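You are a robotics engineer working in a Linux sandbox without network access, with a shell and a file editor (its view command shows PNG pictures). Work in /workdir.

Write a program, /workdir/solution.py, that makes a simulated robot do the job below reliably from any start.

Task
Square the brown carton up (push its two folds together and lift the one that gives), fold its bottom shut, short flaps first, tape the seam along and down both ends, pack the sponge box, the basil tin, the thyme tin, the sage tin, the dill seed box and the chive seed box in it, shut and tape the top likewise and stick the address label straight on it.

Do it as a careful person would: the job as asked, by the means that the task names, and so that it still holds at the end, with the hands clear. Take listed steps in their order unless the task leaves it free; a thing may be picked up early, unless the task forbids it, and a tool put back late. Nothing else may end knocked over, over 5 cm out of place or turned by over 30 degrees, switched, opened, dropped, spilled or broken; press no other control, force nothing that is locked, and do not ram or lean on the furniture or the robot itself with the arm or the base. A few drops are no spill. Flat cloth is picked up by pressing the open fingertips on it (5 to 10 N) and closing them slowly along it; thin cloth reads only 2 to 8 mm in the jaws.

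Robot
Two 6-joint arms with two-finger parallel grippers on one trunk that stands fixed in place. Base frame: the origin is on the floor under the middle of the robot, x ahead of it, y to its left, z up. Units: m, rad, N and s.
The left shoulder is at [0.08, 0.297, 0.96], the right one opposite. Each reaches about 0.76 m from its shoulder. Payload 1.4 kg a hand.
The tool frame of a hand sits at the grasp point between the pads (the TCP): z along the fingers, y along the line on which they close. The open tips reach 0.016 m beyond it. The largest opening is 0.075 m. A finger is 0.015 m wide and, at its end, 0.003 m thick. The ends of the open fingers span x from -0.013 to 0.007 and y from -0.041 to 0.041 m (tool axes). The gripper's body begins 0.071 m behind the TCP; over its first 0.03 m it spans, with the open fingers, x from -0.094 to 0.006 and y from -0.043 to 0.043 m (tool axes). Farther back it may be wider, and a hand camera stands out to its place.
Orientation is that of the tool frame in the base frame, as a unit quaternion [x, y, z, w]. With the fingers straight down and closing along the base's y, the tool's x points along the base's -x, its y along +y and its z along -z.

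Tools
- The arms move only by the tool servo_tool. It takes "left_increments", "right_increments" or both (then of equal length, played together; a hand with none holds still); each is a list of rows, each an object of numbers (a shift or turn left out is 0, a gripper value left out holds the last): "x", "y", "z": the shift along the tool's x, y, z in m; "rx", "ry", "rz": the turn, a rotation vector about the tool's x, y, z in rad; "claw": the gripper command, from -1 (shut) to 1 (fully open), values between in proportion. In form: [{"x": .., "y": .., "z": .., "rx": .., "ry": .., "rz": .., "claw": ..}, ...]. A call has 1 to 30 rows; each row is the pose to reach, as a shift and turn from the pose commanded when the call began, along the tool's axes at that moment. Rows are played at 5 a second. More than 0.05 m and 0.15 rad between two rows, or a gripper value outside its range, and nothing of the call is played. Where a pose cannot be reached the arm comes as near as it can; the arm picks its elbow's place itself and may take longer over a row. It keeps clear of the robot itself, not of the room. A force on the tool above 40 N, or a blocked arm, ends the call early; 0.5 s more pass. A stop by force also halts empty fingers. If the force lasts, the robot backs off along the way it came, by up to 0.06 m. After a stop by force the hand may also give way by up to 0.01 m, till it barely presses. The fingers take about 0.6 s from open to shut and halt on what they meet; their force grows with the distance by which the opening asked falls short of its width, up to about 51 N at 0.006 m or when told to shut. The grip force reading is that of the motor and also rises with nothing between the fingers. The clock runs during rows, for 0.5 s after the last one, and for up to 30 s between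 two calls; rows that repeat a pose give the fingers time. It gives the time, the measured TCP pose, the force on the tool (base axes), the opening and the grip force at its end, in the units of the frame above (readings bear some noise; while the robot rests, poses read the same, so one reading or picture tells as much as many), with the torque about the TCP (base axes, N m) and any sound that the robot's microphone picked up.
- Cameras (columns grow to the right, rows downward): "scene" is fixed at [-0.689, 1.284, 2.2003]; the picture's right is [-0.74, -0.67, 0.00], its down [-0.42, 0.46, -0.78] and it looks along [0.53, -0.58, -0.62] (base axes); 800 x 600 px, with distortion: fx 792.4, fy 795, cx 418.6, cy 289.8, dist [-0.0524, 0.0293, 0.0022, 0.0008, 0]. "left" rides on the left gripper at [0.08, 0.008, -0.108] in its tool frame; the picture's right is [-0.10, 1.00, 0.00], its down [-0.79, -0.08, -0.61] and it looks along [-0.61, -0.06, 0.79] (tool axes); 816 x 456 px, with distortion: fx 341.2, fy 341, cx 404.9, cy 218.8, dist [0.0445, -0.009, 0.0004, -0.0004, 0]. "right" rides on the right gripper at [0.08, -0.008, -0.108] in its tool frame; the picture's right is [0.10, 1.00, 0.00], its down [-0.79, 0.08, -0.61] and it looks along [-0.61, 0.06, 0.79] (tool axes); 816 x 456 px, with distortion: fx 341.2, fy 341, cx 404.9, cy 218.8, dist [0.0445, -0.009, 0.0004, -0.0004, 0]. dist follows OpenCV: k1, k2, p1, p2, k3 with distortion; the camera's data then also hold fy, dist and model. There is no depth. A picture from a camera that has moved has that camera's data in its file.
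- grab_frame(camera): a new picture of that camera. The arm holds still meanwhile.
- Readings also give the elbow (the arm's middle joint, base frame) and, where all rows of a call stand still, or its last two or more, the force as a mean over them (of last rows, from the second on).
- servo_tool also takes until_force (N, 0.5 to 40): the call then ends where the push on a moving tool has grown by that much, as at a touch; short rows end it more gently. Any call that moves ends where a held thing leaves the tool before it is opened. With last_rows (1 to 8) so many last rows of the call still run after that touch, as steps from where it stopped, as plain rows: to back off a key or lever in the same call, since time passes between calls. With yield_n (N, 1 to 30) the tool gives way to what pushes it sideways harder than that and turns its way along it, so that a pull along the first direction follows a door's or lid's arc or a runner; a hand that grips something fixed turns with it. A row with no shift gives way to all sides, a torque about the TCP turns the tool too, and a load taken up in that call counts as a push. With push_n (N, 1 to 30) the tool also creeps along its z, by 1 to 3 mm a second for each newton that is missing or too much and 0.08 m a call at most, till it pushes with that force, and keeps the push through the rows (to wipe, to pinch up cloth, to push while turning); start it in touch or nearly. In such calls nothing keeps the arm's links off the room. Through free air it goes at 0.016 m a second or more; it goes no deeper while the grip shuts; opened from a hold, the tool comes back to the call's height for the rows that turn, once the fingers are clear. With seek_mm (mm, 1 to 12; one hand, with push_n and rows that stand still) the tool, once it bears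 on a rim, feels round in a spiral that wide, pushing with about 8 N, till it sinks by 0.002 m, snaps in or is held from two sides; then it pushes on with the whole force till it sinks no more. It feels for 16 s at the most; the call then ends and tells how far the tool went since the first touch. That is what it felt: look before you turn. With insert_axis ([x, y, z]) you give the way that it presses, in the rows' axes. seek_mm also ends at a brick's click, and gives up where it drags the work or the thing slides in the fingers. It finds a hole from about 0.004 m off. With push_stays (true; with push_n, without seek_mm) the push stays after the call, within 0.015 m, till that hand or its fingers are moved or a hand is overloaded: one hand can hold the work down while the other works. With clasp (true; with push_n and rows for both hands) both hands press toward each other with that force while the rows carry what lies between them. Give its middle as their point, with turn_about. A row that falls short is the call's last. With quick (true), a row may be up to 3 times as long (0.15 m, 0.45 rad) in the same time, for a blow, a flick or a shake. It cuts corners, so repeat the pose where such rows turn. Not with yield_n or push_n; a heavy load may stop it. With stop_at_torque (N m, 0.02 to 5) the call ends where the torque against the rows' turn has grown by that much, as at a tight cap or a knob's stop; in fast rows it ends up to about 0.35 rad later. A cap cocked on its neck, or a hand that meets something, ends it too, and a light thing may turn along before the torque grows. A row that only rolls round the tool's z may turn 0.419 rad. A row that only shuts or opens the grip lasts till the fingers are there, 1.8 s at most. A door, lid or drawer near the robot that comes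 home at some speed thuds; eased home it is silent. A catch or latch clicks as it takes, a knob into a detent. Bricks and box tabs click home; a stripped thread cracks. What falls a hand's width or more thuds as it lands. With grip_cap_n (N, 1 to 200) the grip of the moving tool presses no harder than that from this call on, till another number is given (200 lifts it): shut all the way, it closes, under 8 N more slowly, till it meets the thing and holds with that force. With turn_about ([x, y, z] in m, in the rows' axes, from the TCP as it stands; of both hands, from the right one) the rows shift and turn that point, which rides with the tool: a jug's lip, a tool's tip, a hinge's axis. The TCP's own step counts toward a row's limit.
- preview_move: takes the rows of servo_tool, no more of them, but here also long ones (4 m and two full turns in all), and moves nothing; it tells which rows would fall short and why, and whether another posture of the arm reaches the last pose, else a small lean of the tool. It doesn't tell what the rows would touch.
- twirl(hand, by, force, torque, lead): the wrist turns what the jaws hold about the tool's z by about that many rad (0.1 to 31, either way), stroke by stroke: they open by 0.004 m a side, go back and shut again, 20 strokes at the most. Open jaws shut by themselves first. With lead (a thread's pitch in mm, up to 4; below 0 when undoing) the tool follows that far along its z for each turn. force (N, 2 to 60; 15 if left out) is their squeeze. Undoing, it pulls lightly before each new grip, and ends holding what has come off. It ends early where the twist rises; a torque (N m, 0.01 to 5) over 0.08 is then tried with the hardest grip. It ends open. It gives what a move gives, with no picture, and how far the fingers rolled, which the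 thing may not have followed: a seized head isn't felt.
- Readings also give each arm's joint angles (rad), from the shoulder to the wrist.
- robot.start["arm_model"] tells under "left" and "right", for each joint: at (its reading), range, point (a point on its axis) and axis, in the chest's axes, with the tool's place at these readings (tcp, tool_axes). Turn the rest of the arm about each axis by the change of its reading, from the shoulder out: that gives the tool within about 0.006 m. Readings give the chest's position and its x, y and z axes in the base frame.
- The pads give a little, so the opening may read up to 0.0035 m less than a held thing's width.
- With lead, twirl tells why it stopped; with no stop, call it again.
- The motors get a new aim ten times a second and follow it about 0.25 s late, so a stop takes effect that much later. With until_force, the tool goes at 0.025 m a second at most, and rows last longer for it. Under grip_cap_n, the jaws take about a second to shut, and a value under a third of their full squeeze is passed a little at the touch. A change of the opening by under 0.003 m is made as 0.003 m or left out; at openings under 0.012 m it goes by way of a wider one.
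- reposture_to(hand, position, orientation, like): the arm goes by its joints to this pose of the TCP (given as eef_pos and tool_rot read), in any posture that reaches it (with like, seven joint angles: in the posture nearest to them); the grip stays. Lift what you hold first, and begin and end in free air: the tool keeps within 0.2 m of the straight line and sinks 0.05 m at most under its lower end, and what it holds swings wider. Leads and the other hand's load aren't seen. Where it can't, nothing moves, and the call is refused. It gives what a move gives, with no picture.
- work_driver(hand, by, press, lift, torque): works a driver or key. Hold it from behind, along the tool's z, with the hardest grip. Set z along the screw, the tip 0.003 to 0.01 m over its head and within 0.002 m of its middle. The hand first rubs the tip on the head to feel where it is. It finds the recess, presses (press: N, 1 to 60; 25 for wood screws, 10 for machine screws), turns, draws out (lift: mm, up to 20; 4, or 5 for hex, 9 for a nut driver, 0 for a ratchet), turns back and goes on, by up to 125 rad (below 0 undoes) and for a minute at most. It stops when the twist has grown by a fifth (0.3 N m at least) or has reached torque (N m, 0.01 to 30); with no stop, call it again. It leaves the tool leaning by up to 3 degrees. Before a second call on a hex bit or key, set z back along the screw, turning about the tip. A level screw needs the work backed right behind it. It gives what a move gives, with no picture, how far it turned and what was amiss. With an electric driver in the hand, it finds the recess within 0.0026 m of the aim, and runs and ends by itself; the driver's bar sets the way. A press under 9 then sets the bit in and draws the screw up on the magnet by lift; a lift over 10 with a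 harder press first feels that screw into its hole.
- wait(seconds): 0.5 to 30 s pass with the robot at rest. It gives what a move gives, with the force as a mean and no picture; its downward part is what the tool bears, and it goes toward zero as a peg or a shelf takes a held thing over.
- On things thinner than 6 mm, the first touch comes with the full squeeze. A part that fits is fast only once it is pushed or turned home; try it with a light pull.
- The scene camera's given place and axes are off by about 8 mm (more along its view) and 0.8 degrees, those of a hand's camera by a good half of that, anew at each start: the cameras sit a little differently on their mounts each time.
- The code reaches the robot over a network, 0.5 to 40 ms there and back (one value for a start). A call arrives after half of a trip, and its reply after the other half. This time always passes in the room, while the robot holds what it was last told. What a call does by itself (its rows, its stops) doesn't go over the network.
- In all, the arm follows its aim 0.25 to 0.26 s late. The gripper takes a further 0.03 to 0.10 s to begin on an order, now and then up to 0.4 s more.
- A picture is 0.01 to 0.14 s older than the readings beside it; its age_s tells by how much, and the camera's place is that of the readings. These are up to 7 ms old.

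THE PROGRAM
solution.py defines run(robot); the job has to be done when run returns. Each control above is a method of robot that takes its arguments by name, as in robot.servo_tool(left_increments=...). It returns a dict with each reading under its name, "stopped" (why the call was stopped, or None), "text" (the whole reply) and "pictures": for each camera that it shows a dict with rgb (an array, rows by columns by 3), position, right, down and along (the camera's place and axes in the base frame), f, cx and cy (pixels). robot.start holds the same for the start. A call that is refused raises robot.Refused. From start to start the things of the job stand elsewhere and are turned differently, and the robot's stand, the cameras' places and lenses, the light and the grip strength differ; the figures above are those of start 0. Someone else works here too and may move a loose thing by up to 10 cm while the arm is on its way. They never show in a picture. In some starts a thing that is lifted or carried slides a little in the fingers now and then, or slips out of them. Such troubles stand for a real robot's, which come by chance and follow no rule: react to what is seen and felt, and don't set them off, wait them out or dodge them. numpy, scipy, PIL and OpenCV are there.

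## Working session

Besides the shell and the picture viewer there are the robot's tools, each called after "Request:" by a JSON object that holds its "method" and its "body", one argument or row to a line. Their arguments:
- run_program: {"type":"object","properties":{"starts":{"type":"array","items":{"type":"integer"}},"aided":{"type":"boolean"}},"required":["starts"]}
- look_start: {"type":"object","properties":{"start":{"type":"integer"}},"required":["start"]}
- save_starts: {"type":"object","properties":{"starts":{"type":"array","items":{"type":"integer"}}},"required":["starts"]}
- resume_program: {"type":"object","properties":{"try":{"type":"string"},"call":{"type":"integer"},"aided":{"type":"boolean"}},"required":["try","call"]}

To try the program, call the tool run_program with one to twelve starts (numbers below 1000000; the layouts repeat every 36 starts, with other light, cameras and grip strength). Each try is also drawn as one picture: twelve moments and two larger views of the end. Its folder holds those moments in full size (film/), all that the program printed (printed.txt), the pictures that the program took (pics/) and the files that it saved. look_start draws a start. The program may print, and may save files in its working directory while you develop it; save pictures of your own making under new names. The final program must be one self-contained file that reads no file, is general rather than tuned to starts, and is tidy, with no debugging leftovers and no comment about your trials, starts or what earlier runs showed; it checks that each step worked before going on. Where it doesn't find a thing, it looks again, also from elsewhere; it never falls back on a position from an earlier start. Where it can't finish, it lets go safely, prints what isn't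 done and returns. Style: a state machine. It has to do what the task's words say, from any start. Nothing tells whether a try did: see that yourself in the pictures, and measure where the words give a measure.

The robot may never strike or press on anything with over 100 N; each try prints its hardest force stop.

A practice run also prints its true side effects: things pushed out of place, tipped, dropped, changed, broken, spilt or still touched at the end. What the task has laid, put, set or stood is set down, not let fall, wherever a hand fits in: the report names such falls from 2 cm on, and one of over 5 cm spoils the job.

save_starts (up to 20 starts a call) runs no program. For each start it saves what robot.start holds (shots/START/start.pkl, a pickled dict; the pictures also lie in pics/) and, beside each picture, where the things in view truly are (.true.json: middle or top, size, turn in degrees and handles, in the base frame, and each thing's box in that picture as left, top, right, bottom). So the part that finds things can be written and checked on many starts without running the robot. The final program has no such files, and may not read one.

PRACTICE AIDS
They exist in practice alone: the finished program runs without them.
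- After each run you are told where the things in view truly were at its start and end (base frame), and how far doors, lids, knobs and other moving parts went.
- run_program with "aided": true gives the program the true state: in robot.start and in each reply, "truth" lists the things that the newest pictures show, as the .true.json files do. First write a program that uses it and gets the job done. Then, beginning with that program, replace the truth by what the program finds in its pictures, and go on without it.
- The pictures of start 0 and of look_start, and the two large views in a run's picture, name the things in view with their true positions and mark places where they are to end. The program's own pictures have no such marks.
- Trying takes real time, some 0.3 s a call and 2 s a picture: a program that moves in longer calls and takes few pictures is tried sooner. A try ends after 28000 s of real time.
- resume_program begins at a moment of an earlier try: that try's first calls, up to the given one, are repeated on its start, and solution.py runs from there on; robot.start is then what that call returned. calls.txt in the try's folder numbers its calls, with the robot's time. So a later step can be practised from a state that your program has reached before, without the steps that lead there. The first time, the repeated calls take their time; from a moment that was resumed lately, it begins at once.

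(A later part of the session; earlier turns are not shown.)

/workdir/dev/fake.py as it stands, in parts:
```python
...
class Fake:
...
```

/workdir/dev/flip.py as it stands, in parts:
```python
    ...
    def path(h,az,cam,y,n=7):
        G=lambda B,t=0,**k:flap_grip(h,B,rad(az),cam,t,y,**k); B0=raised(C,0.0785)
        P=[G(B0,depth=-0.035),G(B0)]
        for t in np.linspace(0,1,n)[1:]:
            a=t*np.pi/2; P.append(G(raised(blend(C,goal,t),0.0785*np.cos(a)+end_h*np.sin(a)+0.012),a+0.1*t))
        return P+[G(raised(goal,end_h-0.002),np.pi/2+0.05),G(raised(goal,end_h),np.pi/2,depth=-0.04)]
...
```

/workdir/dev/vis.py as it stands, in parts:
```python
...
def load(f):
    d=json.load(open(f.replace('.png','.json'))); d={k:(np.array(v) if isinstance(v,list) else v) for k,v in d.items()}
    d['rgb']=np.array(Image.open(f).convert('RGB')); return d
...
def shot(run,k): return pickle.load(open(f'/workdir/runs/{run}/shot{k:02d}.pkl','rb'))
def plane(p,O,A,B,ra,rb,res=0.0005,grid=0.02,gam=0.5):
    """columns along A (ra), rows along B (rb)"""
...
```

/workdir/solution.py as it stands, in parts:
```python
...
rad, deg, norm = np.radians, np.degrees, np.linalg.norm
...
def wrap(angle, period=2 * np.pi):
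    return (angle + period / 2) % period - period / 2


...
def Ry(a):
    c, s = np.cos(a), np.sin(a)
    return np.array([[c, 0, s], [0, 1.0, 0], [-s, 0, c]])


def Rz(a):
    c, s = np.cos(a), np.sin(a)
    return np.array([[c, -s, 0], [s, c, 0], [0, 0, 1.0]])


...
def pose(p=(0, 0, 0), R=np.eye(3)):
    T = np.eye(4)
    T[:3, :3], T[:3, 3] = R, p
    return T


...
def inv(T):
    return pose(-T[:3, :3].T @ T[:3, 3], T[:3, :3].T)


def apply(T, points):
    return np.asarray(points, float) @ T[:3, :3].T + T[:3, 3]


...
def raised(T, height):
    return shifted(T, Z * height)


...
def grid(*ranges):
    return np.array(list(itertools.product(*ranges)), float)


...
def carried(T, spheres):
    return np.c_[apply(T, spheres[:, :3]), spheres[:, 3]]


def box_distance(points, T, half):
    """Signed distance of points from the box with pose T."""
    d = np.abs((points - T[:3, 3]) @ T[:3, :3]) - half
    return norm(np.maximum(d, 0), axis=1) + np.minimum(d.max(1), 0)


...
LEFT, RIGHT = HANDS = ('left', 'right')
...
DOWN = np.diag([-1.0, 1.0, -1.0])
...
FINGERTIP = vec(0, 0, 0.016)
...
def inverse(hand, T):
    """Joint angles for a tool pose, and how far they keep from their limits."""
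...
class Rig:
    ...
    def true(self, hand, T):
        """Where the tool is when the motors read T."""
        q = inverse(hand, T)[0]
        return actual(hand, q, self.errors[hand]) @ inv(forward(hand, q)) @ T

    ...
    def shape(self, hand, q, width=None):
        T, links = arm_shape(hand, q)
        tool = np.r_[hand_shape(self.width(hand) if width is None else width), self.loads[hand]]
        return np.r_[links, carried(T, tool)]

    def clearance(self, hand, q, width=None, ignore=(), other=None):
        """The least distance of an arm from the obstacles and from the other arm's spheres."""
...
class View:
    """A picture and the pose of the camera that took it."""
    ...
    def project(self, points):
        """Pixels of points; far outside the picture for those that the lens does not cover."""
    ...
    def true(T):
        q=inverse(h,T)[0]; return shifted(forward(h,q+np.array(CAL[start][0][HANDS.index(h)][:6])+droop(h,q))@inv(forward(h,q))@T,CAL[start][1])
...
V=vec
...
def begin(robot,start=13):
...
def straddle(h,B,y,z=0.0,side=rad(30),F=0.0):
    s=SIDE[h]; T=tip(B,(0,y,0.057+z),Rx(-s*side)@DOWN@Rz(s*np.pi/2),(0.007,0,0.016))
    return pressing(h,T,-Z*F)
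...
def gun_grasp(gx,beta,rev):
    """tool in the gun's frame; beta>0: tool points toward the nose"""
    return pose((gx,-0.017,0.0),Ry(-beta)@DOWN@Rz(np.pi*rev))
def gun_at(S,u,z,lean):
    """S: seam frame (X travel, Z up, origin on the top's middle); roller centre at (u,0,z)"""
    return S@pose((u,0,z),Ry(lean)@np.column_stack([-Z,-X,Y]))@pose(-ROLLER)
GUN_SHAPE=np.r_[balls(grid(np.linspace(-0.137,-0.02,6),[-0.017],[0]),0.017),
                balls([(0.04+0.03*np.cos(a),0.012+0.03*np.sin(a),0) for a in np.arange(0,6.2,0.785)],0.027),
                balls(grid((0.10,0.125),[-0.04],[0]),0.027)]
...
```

View /tmp/m.png

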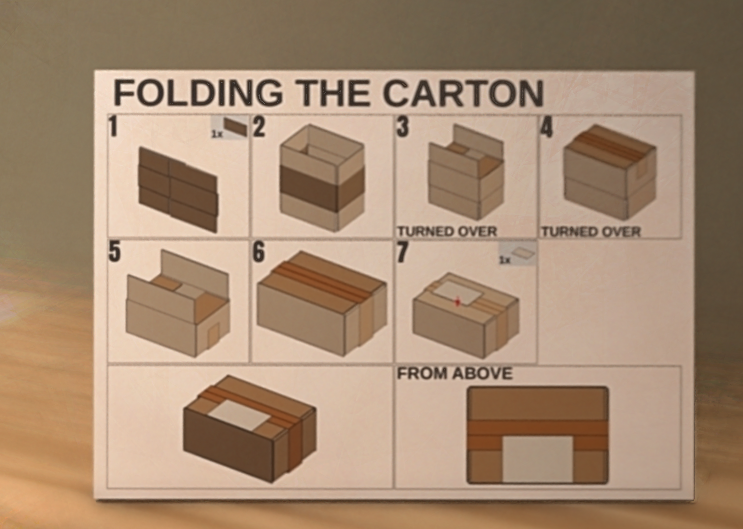

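```bash
cd /workdir && cat > dev/poster2.py <<'EOF'
import sys; sys.path.insert(0,'/workdir')
from solution import *
import json
T,a,b,O,A,Bv=pickle.load(open('dev/poster.pkl','rb')); sift=cv2.SIFT_create(contrastThreshold=0.02)
m=np.zeros(T.shape[:2],'uint8'); m[72:498,96:693]=1; K=[];D=[]
for sx,sy in ((1,1),(0.5,1),(1,0.5),(0.35,1)):
    g=cv2.resize(cv2.cvtColor(T,cv2.COLOR_RGB2GRAY),None,fx=sx,fy=sy,interpolation=cv2.INTER_AREA); k,d=sift.detectAndCompute(g,cv2.resize(m,g.shape[::-1]))
    K+=[((x.pt[0]/sx-394)*0.0007,(499-x.pt[1]/sy)*0.0007) for x in k]; D.append(d)
K=np.array(K); D=np.concatenate(D); out={}
for n in range(20):
    s=pickle.load(open(f'shots/{n}/start.pkl','rb')); obs=[]
    for c,p in s['pictures'].items():
        v=View(p); k,d=sift.detectAndCompute(cv2.resize(cv2.cvtColor(v.rgb,cv2.COLOR_RGB2GRAY),None,fx=2,fy=2),None)
        if d is None: continue
        ms=[x[0] for x in cv2.BFMatcher().knnMatch(d,D,2) if x[0].distance<0.85*x[1].distance]
        if len(ms)<10: continue
        uv=np.array([k[x.queryIdx].pt for x in ms])/2; ab=K[[x.trainIdx for x in ms]]; Hm,ok=cv2.findHomography(ab*1000,uv,cv2.RANSAC,2.5)
        if ok is not None and ok.sum()>=15 and np.ptp(uv[ok.ravel()>0],axis=0).min()>25: obs.append((v,uv[ok.ravel()>0],ab[ok.ravel()>0]))
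    def res(x): return np.concatenate([(v.project(apply(pose((x[0],x[1],0.74),Rz(x[2])@Ry(rad(30))),np.c_[0*ab[:,0],-ab[:,0],ab[:,1]]))-uv).ravel() for v,uv,ab in obs])
    tr={}
    for f in glob.glob(f'shots/{n}/pics/*.true.json'):
        j=json.load(open(f)); tr.update({t['name']:t for t in (j if isinstance(j,list) else j.get('things',[]))})
    txt=' '.join(f"{k[:9]}=({tr[k]['centre'][0]:.2f},{tr[k]['centre'][1]:.2f},{tr[k]['yaw']:.0f})" for k in ('brown carton','goods board','tape board','green tape gun','address label') if k in tr)
    if obs:
        r=least_squares(res,(0.65,0.05,0),loss='soft_l1'); out[n]=r.x; print(n,f'poster=({r.x[0]:.2f},{r.x[1]:.2f},{deg(r.x[2]):.0f})',txt)
    else: print(n,'-',txt)
pickle.dump(out,open('dev/posters.pkl','wb'))
EOF
python dev/poster2.py
```

```text
0 poster=(0.71,-0.00,1) brown car=(0.47,0.02,-103) goods boa=(0.48,0.28,-79) address l=(0.55,-0.51,-87)
1 poster=(0.68,-0.10,0) brown car=(0.42,0.02,-104)
2 poster=(0.63,-0.02,-4) brown car=(0.41,0.05,-95) goods boa=(0.40,0.35,97) address l=(0.38,-0.45,-91)
3 poster=(0.76,-0.04,3) brown car=(0.53,0.05,-98) address l=(0.50,-0.46,-86)
4 poster=(0.72,0.09,2) brown car=(0.43,0.11,-74) address l=(0.49,-0.42,-78)
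5 poster=(0.74,0.22,11) address l=(0.56,-0.36,-85)
6 poster=(0.67,0.01,2) brown car=(0.43,0.12,-88) goods boa=(0.49,0.42,-164) address l=(0.46,-0.38,-87)
7 poster=(0.66,0.08,-12) brown car=(0.49,0.10,-106) goods boa=(0.42,0.41,-102) address l=(0.50,-0.41,-91)
8 poster=(0.70,-0.02,1) brown car=(0.42,0.03,-106) goods boa=(0.46,0.32,-99) address l=(0.49,-0.50,-94)
9 poster=(0.78,-0.02,-11) brown car=(0.51,0.01,-86) address l=(0.58,-0.50,-97)
10 poster=(0.64,0.04,-5) brown car=(0.45,0.05,-114) address l=(0.51,-0.47,-89)
11 poster=(0.77,0.11,19) brown car=(0.47,0.06,-88) goods boa=(0.48,0.36,-93) address l=(0.51,-0.43,-84)
12 poster=(0.62,0.00,6) brown car=(0.45,0.09,-70) goods boa=(0.52,0.37,-88) address l=(0.42,-0.47,-103)
13 poster=(0.59,0.09,17) brown car=(0.40,0.07,-80) goods boa=(0.42,0.36,172) address l=(0.40,-0.45,-90)
14 poster=(0.69,0.14,7) brown car=(0.48,0.18,-94) address l=(0.49,-0.37,-83)
15 poster=(0.76,-0.12,7) brown car=(0.48,-0.04,-76) address l=(0.49,-0.53,-90)
16 poster=(0.72,0.09,7) brown car=(0.44,0.11,-71) address l=(0.51,-0.41,-100)
17 poster=(0.66,0.07,4) goods boa=(0.44,0.35,116) address l=(0.45,-0.45,-84)
18 poster=(0.65,-0.08,-3) brown car=(0.37,-0.01,-89) address l=(0.41,-0.49,-81)
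19 poster=(0.64,-0.02,-11) brown car=(0.44,-0.00,-94) goods boa=(0.43,0.32,96) address l=(0.39,-0.52,-99)
```

```bash
cd /workdir && cat > /tmp/t.py <<'EOF'
import sys; sys.path.insert(0,'/workdir'); sys.path.insert(0,'/workdir/dev')
from solution import *
import fake
r=fake.Fake('054_start13','end'); g=begin(r); H=gun_grasp(-0.045,0,1); g.loads[RIGHT]=carried(inv(H),GUN_SHAPE)
g.obstacles={k:v for k,v in g.obstacles.items() if k in ('table','stand','column','mast')}
def study(x,y,yaw,top):
    g.obstacles['poster']=(pose((max(0.62,x+0.18),0,0.74),Ry(rad(30)))@pose((0.05,0,0.15)),V(0.05,0.3,0.15))
    B=pose((x,y,top),Rz(rad(yaw))); S=B@pose(R=Rz(np.pi/2))
    full=[(-0.15,-0.05,0),(-0.125,0.02,0),(-0.04,0.012,0),(0.11,0.012,48),(0.13,-0.01,50),(0.125,-0.075,50),(0.125,-0.075,32)]
    path=[gun_at(S,u,z,rad(l))@H for u,z,l in full]; Q=[inverse(RIGHT,T) for T in path]
    mr=min(m for q,m in Q); cr=min(g.clearance(RIGHT,q,0.022,ignore=('table',)) for q,m in Q)
    other=np.concatenate([g.shape(RIGHT,q,0.022) for q,m in Q[4:]]); best=(-1,)
    for u,az,tilt,roll in grid((0.02,0.08),rad([10,35,60,85]),rad([35,50,65]),rad([-60,0,60,120,180])):
        P=B@pose((0.062,u,0),Rz(az)@Ry(tilt)@DOWN@Rz(roll))@pose(-FINGERTIP); q,m=inverse(LEFT,P)
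        if m<0.3: continue
        sp=g.shape(LEFT,q,0); far=norm(sp[:,:3]-apply(P,FINGERTIP),axis=1); hi=sp[far>0.04]
        D=cdist(sp[:,:3],other[:,:3])-sp[:,3:]-other[:,3]; D[far<0.06]+=0.02
        best=max(best,(min(g.clearance(LEFT,q,0),D.min(),(box_distance(hi[:,:3],raised(B,-0.05),V(0.0785,0.1135,0.05))-hi[:,3]).min()*3),u,deg(az),deg(tilt),deg(roll)))
    st=inverse(LEFT,straddle(LEFT,raised(B,-0.057),0.06,0.06)); st2=inverse(LEFT,straddle(LEFT,raised(B,-0.057),0.06))
    cs=g.clearance(LEFT,st2[0],0.055,other=g.shape(RIGHT,Q[2][0],0.022))
    return f'{mr:5.2f}/{cr*1e3:3.0f} {min(st[1],st2[1]):5.2f}/{cs*1e3:3.0f} {best[0]*1e3:4.0f}'+(' (%.2f,%3.0f,%2.0f,%4.0f)'%best[1:] if len(best)>1 else ' '*19)
for top in (0.919,0.855):
  for x in (0.43,0.50):
    for y in (-0.10,-0.04,0.03):
        print(top,x,y,' | '.join(study(x,y,yaw,top) for yaw in (30,42,55)))
EOF
python /tmp/t.py
```

```text
 resumed 054 end
0.919 0.43 -0.1  0.47/ 75  0.45/ 41   -1 (0.08, 60,35, 180) |  0.37/ 61  0.49/ 41   41 (0.08, 35,65,  60) |  0.25/ 52  0.46/ 37   67 (0.02, 35,65, 120)
0.919 0.43 -0.04  0.58/ 75  0.61/ 41    4 (0.08, 60,50, 180) |  0.46/ 61  0.66/ 41   21 (0.08, 60,65, 120) |  0.36/ 52  0.65/ 39   58 (0.08, 35,65, 120)
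0.919 0.43 0.03  0.66/ 70  0.62/ 41   -6 (0.08, 85,35, 180) |  0.59/ 60  0.69/ 41    6 (0.08, 60,50, 180) |  0.45/ 52  0.71/ 41   29 (0.08, 60,65, 120)
0.919 0.5 -0.1  0.51/ 85  0.00/ 41   -8 (0.08, 60,65,  60) |  0.40/ 78  0.07/ 41   29 (0.08, 35,50,   0) |  0.33/ 68  0.07/ 39   65 (0.02, 35,65, 120)
0.919 0.5 -0.04  0.63/ 85  0.28/ 41  -17 (0.08, 85,50, 180) |  0.49/ 78  0.38/ 41    5 (0.08, 60,65, 120) |  0.38/ 68  0.40/ 41   58 (0.08, 35,65, 120)
0.919 0.5 0.03  0.74/ 73  0.50/ 41  -18 (0.08, 85,35, 180) |  0.62/ 79  0.59/ 41    5 (0.08, 60,35, 180) |  0.48/ 68  0.64/ 41   29 (0.08, 60,65, 120)
0.855 0.43 -0.1  0.23/ 12  0.79/ 41   23 (0.02, 60,50, 180) |  0.06/ 12  0.83/ 41   47 (0.08, 35,65, 120) | -0.15/  2  0.79/ 37   67 (0.02, 35,65, 120)
0.855 0.43 -0.04  0.38/ 12  0.86/ 41   19 (0.08, 60,65, 120) |  0.21/ 12  0.91/ 41   29 (0.08, 60,65, 120) |  0.02/  2  0.90/ 39   59 (0.02, 35,65, 120)
0.855 0.43 0.03  0.49/ 12  0.87/ 41    9 (0.08, 60,50, 180) |  0.39/ 12  0.94/ 41   14 (0.08, 60,65, 180) |  0.20/  2  0.96/ 41   29 (0.08, 60,65, 120)
0.855 0.5 -0.1  0.28/ 29  0.31/ 41    4 (0.08, 60,50, 180) |  0.11/ 15  0.38/ 41   35 (0.08, 35,50,   0) | -0.08/ 12  0.37/ 39   59 (0.02, 35,65, 120)
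0.855 0.5 -0.04  0.44/ 31  0.61/ 41   11 (0.08, 60,50, 180) |  0.25/ 17  0.70/ 41   25 (0.08, 60,65, 120) |  0.07/ 13  0.73/ 41   58 (0.08, 35,65, 120)
0.855 0.5 0.03  0.59/ 33  0.76/ 41    4 (0.08, 60,35,   0) |  0.43/ 18  0.85/ 41   22 (0.02, 60,50, 180) |  0.23/ 13  0.89/ 41   35 (0.08, 35,35,   0)
```

```bash
cd /workdir && python - <<'EOF'
import sys; sys.path.insert(0,'dev')
from vis import *
p=shot('057_start13',4); p['position']=np.array(p['position'])
t={x['name']:x for x in p['truth']}; 
yaw=np.radians(13); c=np.array([0.4385,0.0075,0.919]); A=np.array([-np.sin(yaw),np.cos(yaw),0]); B=np.array([np.cos(yaw),np.sin(yaw),0])
a=plane(p,c,A,B,(-0.14,-0.04),(-0.06,0.06),res=0.0003,grid=0.02)
p=shot('054_start13',4); p['position']=np.array(p['position']); p['dist']=np.array(p['dist'])
b=plane(p,c,A,B,(-0.15,0.15),(-0.1,0.1),res=0.0005,grid=0.02)
Image.fromarray(np.hstack([a,b[:a.shape[0]]])).save('/tmp/m.png')
EOF
```

```text
(no output)
```

View /tmp/m.png

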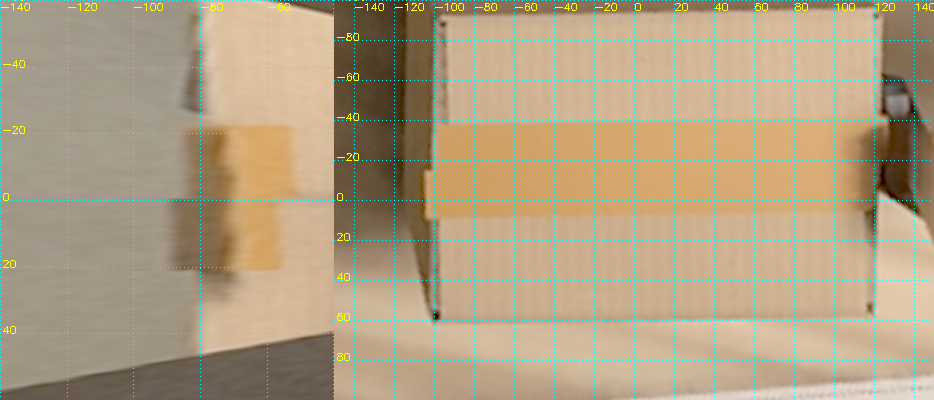

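```bash
cd /workdir; for f in flip.py flip1.py e10.py sq.py e6.py; do echo "#### $f"; cat dev/$f; done
```

```text
#### flip.py
def clasp(h,C,phi,turn=0.0,gap=0.0,F=0.0,tau=rad(32),off=(0,0,0)):
    s=SIDE[h]; z=V(np.cos(tau),-s*np.sin(tau),0); x=V(-np.sin(tau),-s*np.cos(tau),0)
    T=C@pose(R=Ry(turn))@pose(V(0,s*(0.1135+gap),0)+off,Ry(phi)@axes(z,x))@pose((-0.007,0,-0.016))
    return pressing(h,T,C[:3,:3]@V(0,-s*F,0.0),(0.007,0,0.016))
def flip(g,xy,yaw,z0,z1,xy1=None,phi=rad(27),off=(0,0,0),w=0.05,F=7):
    xy1=xy if xy1 is None else xy1
    at=lambda z,t=0,yw=yaw:pose((*(V(*xy)*(1-t)+V(*xy1)*t),TABLE+z),Rz(yw*(1-t)))
    both=lambda C,**k:{h:clasp(h,C,phi,off=off,**k) for h in HANDS}
    for P in (both(at(z0),gap=0.02),both(at(z1,1),turn=np.pi/2,gap=0.02)): print([(g.gap(h,P[h],w),round(g.margin(h,P[h]),2)) for h in HANDS])
    for h,T in both(at(z0+0.02),gap=0.03).items(): g.travel(h,T,w)
    g.move(both(at(z0),gap=0.015),speed=0.08)
    g.move(both(at(z0),F=F),speed=0.04,dwell=2); g.show('clasp'); state(g)
    g.move(both(at(z0+0.03),F=F),speed=0.05); g.show('lift'); state(g); g.pic('scene')
    P=[both(at(z,t),turn=t*np.pi/2,F=F) for z,t in ((0.15,0.2),(0.165,0.4),(0.165,0.6),(0.155,0.8),(z1+0.015,1))]
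    g.move({h:[p[h] for p in P] for h in HANDS},speed=0.08,dwell=1); g.show('turned'); state(g); g.pic('scene')
    g.move(both(at(z1-0.002,1),turn=np.pi/2,F=F),speed=0.03,dwell=1); state(g)
    g.move(both(at(z1,1),turn=np.pi/2,gap=0.02),speed=0.05); state(g)
def pinch(h,C,phi,turn=0.0,splay=0.0,zoff=-0.03,depth=0.012,shear=0.0):
    """C: box centre, bottom toward -X"""
    s=SIDE[h]
    return C@pose(R=Ry(turn))@pose((-0.05,s*0.11,s*shear),Rz(-s*splay))@pose((-0.075+depth,0,zoff),Ry(phi-np.pi/2)@DOWN)
def flap_grip(h,C,az,cam,turn=0.0,y=0.0,bend=0.0,depth=0.012):
    """C: box centre, near flap is on top toward -X"""
    s=SIDE[h]; z=V(np.cos(az),-s*np.sin(az),0); x=V(-np.sin(az),-s*np.cos(az),0)*cam
    return C@pose(R=Ry(turn))@pose((-0.05,0,0.0768),Ry(bend))@pose((-0.075+depth,s*y,0),axes(z,x))

def stand_up(g,C,goal,end_h=0.125):
    def path(h,az,cam,y,n=7):
        G=lambda B,t=0,**k:flap_grip(h,B,rad(az),cam,t,y,**k); B0=raised(C,0.0785)
        P=[G(B0,depth=-0.035),G(B0)]
        for t in np.linspace(0,1,n)[1:]:
            a=t*np.pi/2; P.append(G(raised(blend(C,goal,t),0.0785*np.cos(a)+end_h*np.sin(a)+0.012),a+0.1*t))
        return P+[G(raised(goal,end_h-0.002),np.pi/2+0.05),G(raised(goal,end_h),np.pi/2,depth=-0.04)]
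    def cost(h,*k):
        c=0
        for T in path(h,*k,n=3)[1:-2]:
            P=g.true(h,reachable(h,g.told(h,T))); c=max(c,np.arccos(np.clip(P[:3,1]@T[:3,1],-1,1))+0.3*apart(P,T)[1]+20*max(0,0.015-g.clearance(h,inverse(h,P)[0],0.03,ignore=('carton',))))
        return c
    t0=time.time(); c,h,*k=min((cost(h,az,cam,y),h,az,cam,y) for h in HANDS for az in (20,40,60) for cam in (1,-1) for y in (-0.05,0.0,0.05)); print(deg(c),h,k,time.time()-t0)
    P=path(h,*k); o=OTHER[h]
    g.travel(o,pose((0.33,0.3*SIDE[o],0.98),DOWN))
    g.travel(h,P[0],0.045); g.move({h:P[1]},speed=0.05,dwell=1); g.show('at',[h]); g.grip(h,0); g.show('grip',[h]); state(g)
    g.move({h:P[2:5]},speed=0.08); state(g); g.move({h:P[5:8]},speed=0.08,dwell=1); state(g); g.show('turned',[h]); g.pic('scene')
    g.move({h:P[8]},speed=0.03,dwell=1); state(g); g.show('down',[h])
    g.grip(h,0.04); state(g); g.move({h:P[9]}); state(g)
    g.obstacles['carton']=(raised(goal,0.125),V(0.08,0.115,0.125))
    g.travel(h,pose((0.33,0.3*SIDE[h],0.98),DOWN))
#### flip1.py
HALF=V(0.0785,0.1135,0.0535); FLAP=0.075
def panels(B,up=(0,0,0,0),down=True,skip=()):
    """thin boxes; flap order: near(-X), far(+X), left, right; angle>0 folds inward"""
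    out={}
    for name,a,turn,d,w in zip(('near','far','left','right'),up,(np.pi,0,np.pi/2,-np.pi/2),(0.0768,0.0768,0.1118,0.1118),(0.1135,0.1135,0.0785,0.0785)):
        W=B@pose(R=Rz(turn))@pose((d,0,0))
        out[name+' wall']=(W@pose((0,0,-0.0375*down)),V(0.002,w,0.05+0.0375*down))
        out[name+' flap']=(W@pose((0,0,0.05),Ry(-a))@pose((0,0,0.0375)),V(0.002,w-0.003,0.0375))
    return {k:v for k,v in out.items() if k not in skip}
def cage(h,B,az,cam,y,tilt=0.0,drop=0.0,depth=0.014):
    """B: box frame whose +Z is the flap end; the +X flap is taken. tilt: tool leans out of the flap's plane"""
    s=SIDE[h]; z=V(0,-s*np.sin(az),-np.cos(az)); x=V(0,-s*np.cos(az),np.sin(az))*cam
    return B@pose((0.0768,s*y,0.125),Ry(tilt))@pose((drop,0,-depth),axes(z,x))
def rise(C,goal,a,low=0.125,lift=0.0):
    """box frame when turned by a from lying at C to standing at goal"""
    t=np.clip(a/(np.pi/2),0,1)
    return raised(blend(C,goal,t),0.0785*np.cos(a)+low*np.sin(a)+lift)@pose(R=Ry(a-np.pi/2))
def rise_path(h,C,goal,az,cam,y,p0,low=0.125,w=0.04):
    out=[]
    B=rise(C,goal,0,low)
    out+=[(B,cage(h,B,az,cam,y,p0,0.0,-0.035),w),(B,cage(h,B,az,cam,y,p0,0.0),w)]
    for a in np.linspace(0,p0,3): B=rise(C,goal,a,low); out.append((B,cage(h,B,az,cam,y,p0-a,w/2),w))
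    out.append((B,cage(h,B,az,cam,y),0.0))
    for a in np.linspace(p0,np.pi/2,6)[1:]: B=rise(C,goal,a,low,0.025 if a<1.5 else 0.015); out.append((B,cage(h,B,az,cam,y),0.0))
    out.append((B,cage(h,B,az,cam,y,depth=-0.025),w))
    return out
#### e10.py
def stand_up(g,C,goal,low=0.125):
    h=LEFT; path=rise_path(h,C,goal,rad(30),-1,0.04,rad(30),low); P=[T for B,T,w in path]
    g.travel(RIGHT,pose((0.33,-0.25,0.98),DOWN))
    g.travel(h,P[0],0.04); g.move({h:P[1]},speed=0.05,dwell=1); g.show('at',[h]); state(g)
    g.move({h:P[2:5]},speed=0.06); state(g)
    g.move({h:P[5]},speed=0.03,claw={h:-1},dwell=3); g.show('grip',[h]); state(g)
    g.move({h:[raised(P[5],0.02)]+P[6:9]},speed=0.08); state(g); g.show('mid',[h]); g.move({h:P[9:11]},speed=0.08,dwell=1); state(g); g.show('turned',[h])
    g.move({h:raised(P[10],-0.018)},speed=0.03,dwell=1); state(g); g.show('down',[h])
    g.grip(h,0.04); state(g); g.move({h:raised(P[11],-0.012)}); state(g)
    g.obstacles['carton']=(raised(goal,0.125),V(0.08,0.115,0.125))
    g.travel(h,pose((0.33,0.3*SIDE[h],0.98),DOWN))
def run(robot):
    g=begin(robot); C=carton_frame(g); g.obstacles['carton']=(raised(C,0.08),V(0.125,0.12,0.08))
    stand_up(g,C,pose((0.41,0.0,TABLE),Rz(rad(10))))
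    g.pic('scene'); state(g); mark(g,'stood')
#### sq.py
RL=Ry(-0.15)@DOWN
def square0(g):
    C=carton_frame(g)
    def fold(y,z,F,t,h): return loaded(h,tip(C,(-0.01,y,z),Rx(t)@RL),C[:3,:3]@V(*F))
    R=lambda y,z,f=0,t=0.5:fold(y,z,(0,f,0),t,'right')
    L=lambda y,z,f=0,t=0.5:fold(y,z,(0,-f,0),-t,'left')
    g.go(left=L(0.14,0.1),right=R(-0.275,0.1,0,0),joint=True,claw=-1)
    g.go(left=L(0.14,0.003),right=R(-0.275,0.004,0,0),v=0.08)
    g.go(right=R(-0.245,0.004,1,0),v=0.03); g.go(right=R(-0.255,0.004,0,0.4),v=0.03)
    C=carton_frame(g)
    zl,zr=0.002,0.007
    g.go(left=L(0.117,zl),right=R(-0.267,zr),v=0.03,dwell=1)
    g.go(left=L(0.112,zl,4),right=R(-0.262,zr,4),v=0.03,dwell=1)
    g.go(left=L(0.112,zl,12),right=R(-0.262,zr+0.008,12),v=0.03,dwell=2)
    def arc(a,f):
        a=rad(a); s=0; c=V(0,-0.11-0.152*np.cos(a),0.002+0.152*np.sin(a)); d=unit(V(0,0.112,0.002)-c)
        return fold(0.112+s,zl,-d*f,-0.5,'left'),fold(c[1]+s,c[2],d*f,0.5+0.1*a,'right')
    P=[arc(a,f) for a,f in ((9,17),(15,18),(25,17),(35,14),(45,10),(55,7),(65,5),(75,3))]
    g.go(left=[p[0] for p in P],right=[p[1] for p in P],v=0.04,dwell=2)
    g.mem['C']=C; state(g); mark(g,'75')
#### e6.py
def run(robot):
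    g=begin(robot); C=g.mem['C']
    def fold(y,z,F,t,h): return loaded(h,tip(C,(-0.01,y,z),Rx(t)@RL),C[:3,:3]@V(*F))
    def arc(a,F,dy=0):
        a=rad(a); c=V(0,-0.11-0.152*np.cos(a),0.002+0.152*np.sin(a))
        return fold(c[1]+dy,c[2],(0,*F),0.63,'right')
    def rep(tag):
        c=g.truth['brown carton']; print(tag,[t['now'] for t in g.r['truth'] if t['name'].endswith('wall')][:1],g.force('right'),(apply(inv(C)@g.at('right'),(0,0,0.016))*1e3).round(1),c['centre'],c['yaw'],c['tilt'])
    s=-0.12
    g.go(left=fold(0.112+s,0.003,(0,-3,0),-0.5,'left'),right=arc(75,(3,-1),s),v=0.05); rep('shift')
    g.go(right=arc(88,(3,-3),s),v=0.04); rep(88)
    g.go(right=arc(88,(3,-10),s),v=0.04); rep(88)
    g.go(left=[fold(0.15+s,0.03,(0,0,0),-0.5,'left'),fold(0.26,0.2,(0,0,0),-0.5,'left')],v=0.1); rep('left off')
    for a,F in ((100,(2,-9)),(112,(1,-7)),(125,(0,-5)),(140,(0,-4)),(150,(0,-3))):
        g.go(right=arc(a,F,s),v=0.05); rep(a)
    g.pic('scene'); g.pic('right')
    for a in (135,120,105,90,75):
        g.go(right=shifted(arc(a,(0,0),s),V(0,-0.003,0.005)),v=0.06); rep(a)
    g.go(right=shifted(g.cmd['right'],V(0,-0.08,0.05))); g.pic('scene'); state(g); mark(g,'over')
```

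```bash
cd /workdir && python - <<'EOF'
import pickle,numpy as np
from solution import *
for n in (12,13):
    tr=pickle.load(open(f'dev/cal{n}.pkl','rb'))[4]; g=tr['green tape gun']; G=pose(g['centre'],Rz(rad(g['yaw'])))
    for k,t in tr.items():
        if 'carton' not in k and not k.endswith(('tin','box')) and 'goods' not in k: print(n,k,apply(inv(G),t['centre']).round(3),t['size'],t['yaw']-g['yaw'])
    b=tr['goods board']; G=pose(b['centre'],Rz(rad(b['yaw']))); print(b)
    for k,t in tr.items():
        if k.endswith(('tin','box')): print('   ',k,apply(inv(G),t['centre']).round(3),t['size'],t['yaw']-b['yaw'])
import json,glob
for n in range(0,12):
    tr={}
    for f in glob.glob(f'shots/{n}/pics/*.true.json'):
        j=json.load(open(f)); tr.update({t['name']:t for t in (j if isinstance(j,list) else j.get('things',[]))})
    if 'goods board' in tr:
        b=tr['goods board']; G=pose(b['centre'],Rz(rad(b['yaw'])))
        print(n,b['size'],[(k.split()[0],*(apply(inv(G),t['centre'])[:2]*1e3).round().astype(int).tolist(),int(wrap(t['yaw']-b['yaw'],180))) for k,t in sorted(tr.items()) if k.endswith(('tin','box'))])
EOF
```

```text
12 address label [-0.005 -0.137  0.046] [0.076, 0.114, 0.0] -90.0
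12 label feeder [ 0.021 -0.137  0.008] [0.12, 0.118, 0.075] -90.0
12 tape board [ 0.    -0.069 -0.034] [0.27, 0.33, 0.009] -90.0
12 green tape gun [0. 0. 0.] [0.307, 0.125, 0.058] 0.0
{'name': 'goods board', 'centre': [0.519, 0.369, 0.744], 'size': [0.19, 0.27, 0.009], 'yaw': -88.0, 'tilt': 0, 'foot_top_z': [0.74, 0.749]}
    sponge box [-0.046  0.083  0.026] [0.08, 0.052, 0.042] 2.0
    basil tin [ 0.049 -0.089  0.021] [0.05, 0.05, 0.032] -8.0
    thyme tin [ 0.05  -0.001  0.021] [0.05, 0.05, 0.032] 0.0
    sage tin [0.051 0.087 0.021] [0.05, 0.05, 0.032] 7.0
    dill seed box [-0.048 -0.089  0.017] [0.06, 0.042, 0.024] -3.0
    chive seed box [-0.047 -0.007  0.017] [0.06, 0.042, 0.024] -1.0
13 address label [-0.005 -0.136  0.046] [0.076, 0.114, 0.0] -90.0
13 label feeder [ 0.021 -0.136  0.008] [0.12, 0.118, 0.075] -90.0
13 tape board [ 0.    -0.068 -0.034] [0.27, 0.33, 0.009] -90.0
13 green tape gun [0. 0. 0.] [0.307, 0.125, 0.058] 0.0
{'name': 'goods board', 'centre': [0.423, 0.359, 0.744], 'size': [0.19, 0.27, 0.009], 'yaw': 172.0, 'tilt': 0, 'foot_top_z': [0.74, 0.749]}
    sponge box [-0.047  0.082  0.026] [0.08, 0.052, 0.042] 3.0
    basil tin [ 0.051 -0.088  0.021] [0.05, 0.05, 0.032] -8.0
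    thyme tin [0.05  0.    0.021] [0.05, 0.05, 0.032] 0.0
    sage tin [0.05  0.088 0.021] [0.05, 0.05, 0.032] -352.0
    dill seed box [-0.047 -0.09   0.017] [0.06, 0.042, 0.024] -3.0
    chive seed box [-0.047 -0.008  0.017] [0.06, 0.042, 0.024] 0.0
0 [0.19, 0.27, 0.009] [('basil', 50, -88, -8), ('chive', -46, -8, 0), ('dill', -46, -90, -3), ('sage', 51, 88, 8), ('sponge', -46, 81, 3), ('thyme', 51, 0, 0)]
2 [0.19, 0.27, 0.009] [('basil', 50, -88, -8), ('chive', -47, -7, 0), ('dill', -47, -90, -3), ('sage', 50, 89, 8), ('sponge', -47, 82, 2), ('thyme', 49, 0, 0)]
6 [0.19, 0.27, 0.009] [('basil', 50, -87, -8), ('chive', -47, -7, 0), ('dill', -47, -89, -3), ('sage', 50, 89, 8), ('sponge', -47, 82, 2), ('thyme', 50, 0, 0)]
7 [0.19, 0.27, 0.009] [('basil', 50, -89, -8), ('chive', -46, -8, -1), ('dill', -47, -90, -3), ('sage', 51, 87, 7), ('sponge', -46, 82, 2), ('thyme', 50, -1, 0)]
8 [0.19, 0.27, 0.009] [('basil', 49, -88, -8), ('chive', -47, -8, -1), ('dill', -48, -90, -3), ('sage', 50, 88, 8), ('sponge', -47, 83, 2), ('thyme', 50, 0, 0)]
11 [0.19, 0.27, 0.009] [('basil', 51, -88, -8), ('chive', -47, -8, 0), ('dill', -46, -91, -2), ('sage', 49, 88, 8), ('sponge', -47, 82, 3), ('thyme', 50, 0, 0)]
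```

```bash
cd /workdir; ls; ls dev src; wc -l src/* dev/*.py | tail -60
```

```text
dev
pics
runs
shots
solution.py
src
start0
dev:
ba.py
ba2.py
ba3.py
base0.py
cached.py
cal.py
cal12.pkl
cal13.pkl
dev.py
e1.py
e10.py
e11.py
e12.py
e13.py
e14.py
e15.py
e16.py
e2.py
e3.py
e4.py
e5.py
e6.py
e7.py
e8.py
e9.py
fake.py
flip.py
flip1.py
fm.py
fold.py
gun.py
gun2.py
lib.py
mk.sh
mont.py
poster.pkl
poster.py
poster2.py
posters.pkl
pr.py
rr.sh
sm.py
sq.py
tape.py
tools.py
vis.py
z.py

src:
a_geometry.py
b_arms.py
c_rig.py
d_sight.py
  122 src/a_geometry.py
  135 src/b_arms.py
  172 src/c_rig.py
  143 src/d_sight.py
   47 dev/ba.py
   34 dev/ba2.py
   32 dev/ba3.py
   35 dev/base0.py
   12 dev/cached.py
   80 dev/cal.py
   67 dev/dev.py
   19 dev/e1.py
   15 dev/e10.py
   11 dev/e11.py
   21 dev/e12.py
    9 dev/e13.py
    9 dev/e14.py
   15 dev/e15.py
    8 dev/e16.py
   20 dev/e2.py
   11 dev/e3.py
   20 dev/e4.py
   13 dev/e5.py
   19 dev/e6.py
   19 dev/e7.py
   14 dev/e8.py
    9 dev/e9.py
   31 dev/fake.py
   47 dev/flip.py
   26 dev/flip1.py
    9 dev/fm.py
   30 dev/fold.py
   35 dev/gun.py
   39 dev/gun2.py
  147 dev/lib.py
   16 dev/mont.py
   17 dev/poster.py
   27 dev/poster2.py
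   44 dev/pr.py
   21 dev/sm.py
   20 dev/sq.py
   33 dev/tape.py
   24 dev/tools.py
   38 dev/vis.py
   11 dev/z.py
 1726 total
```

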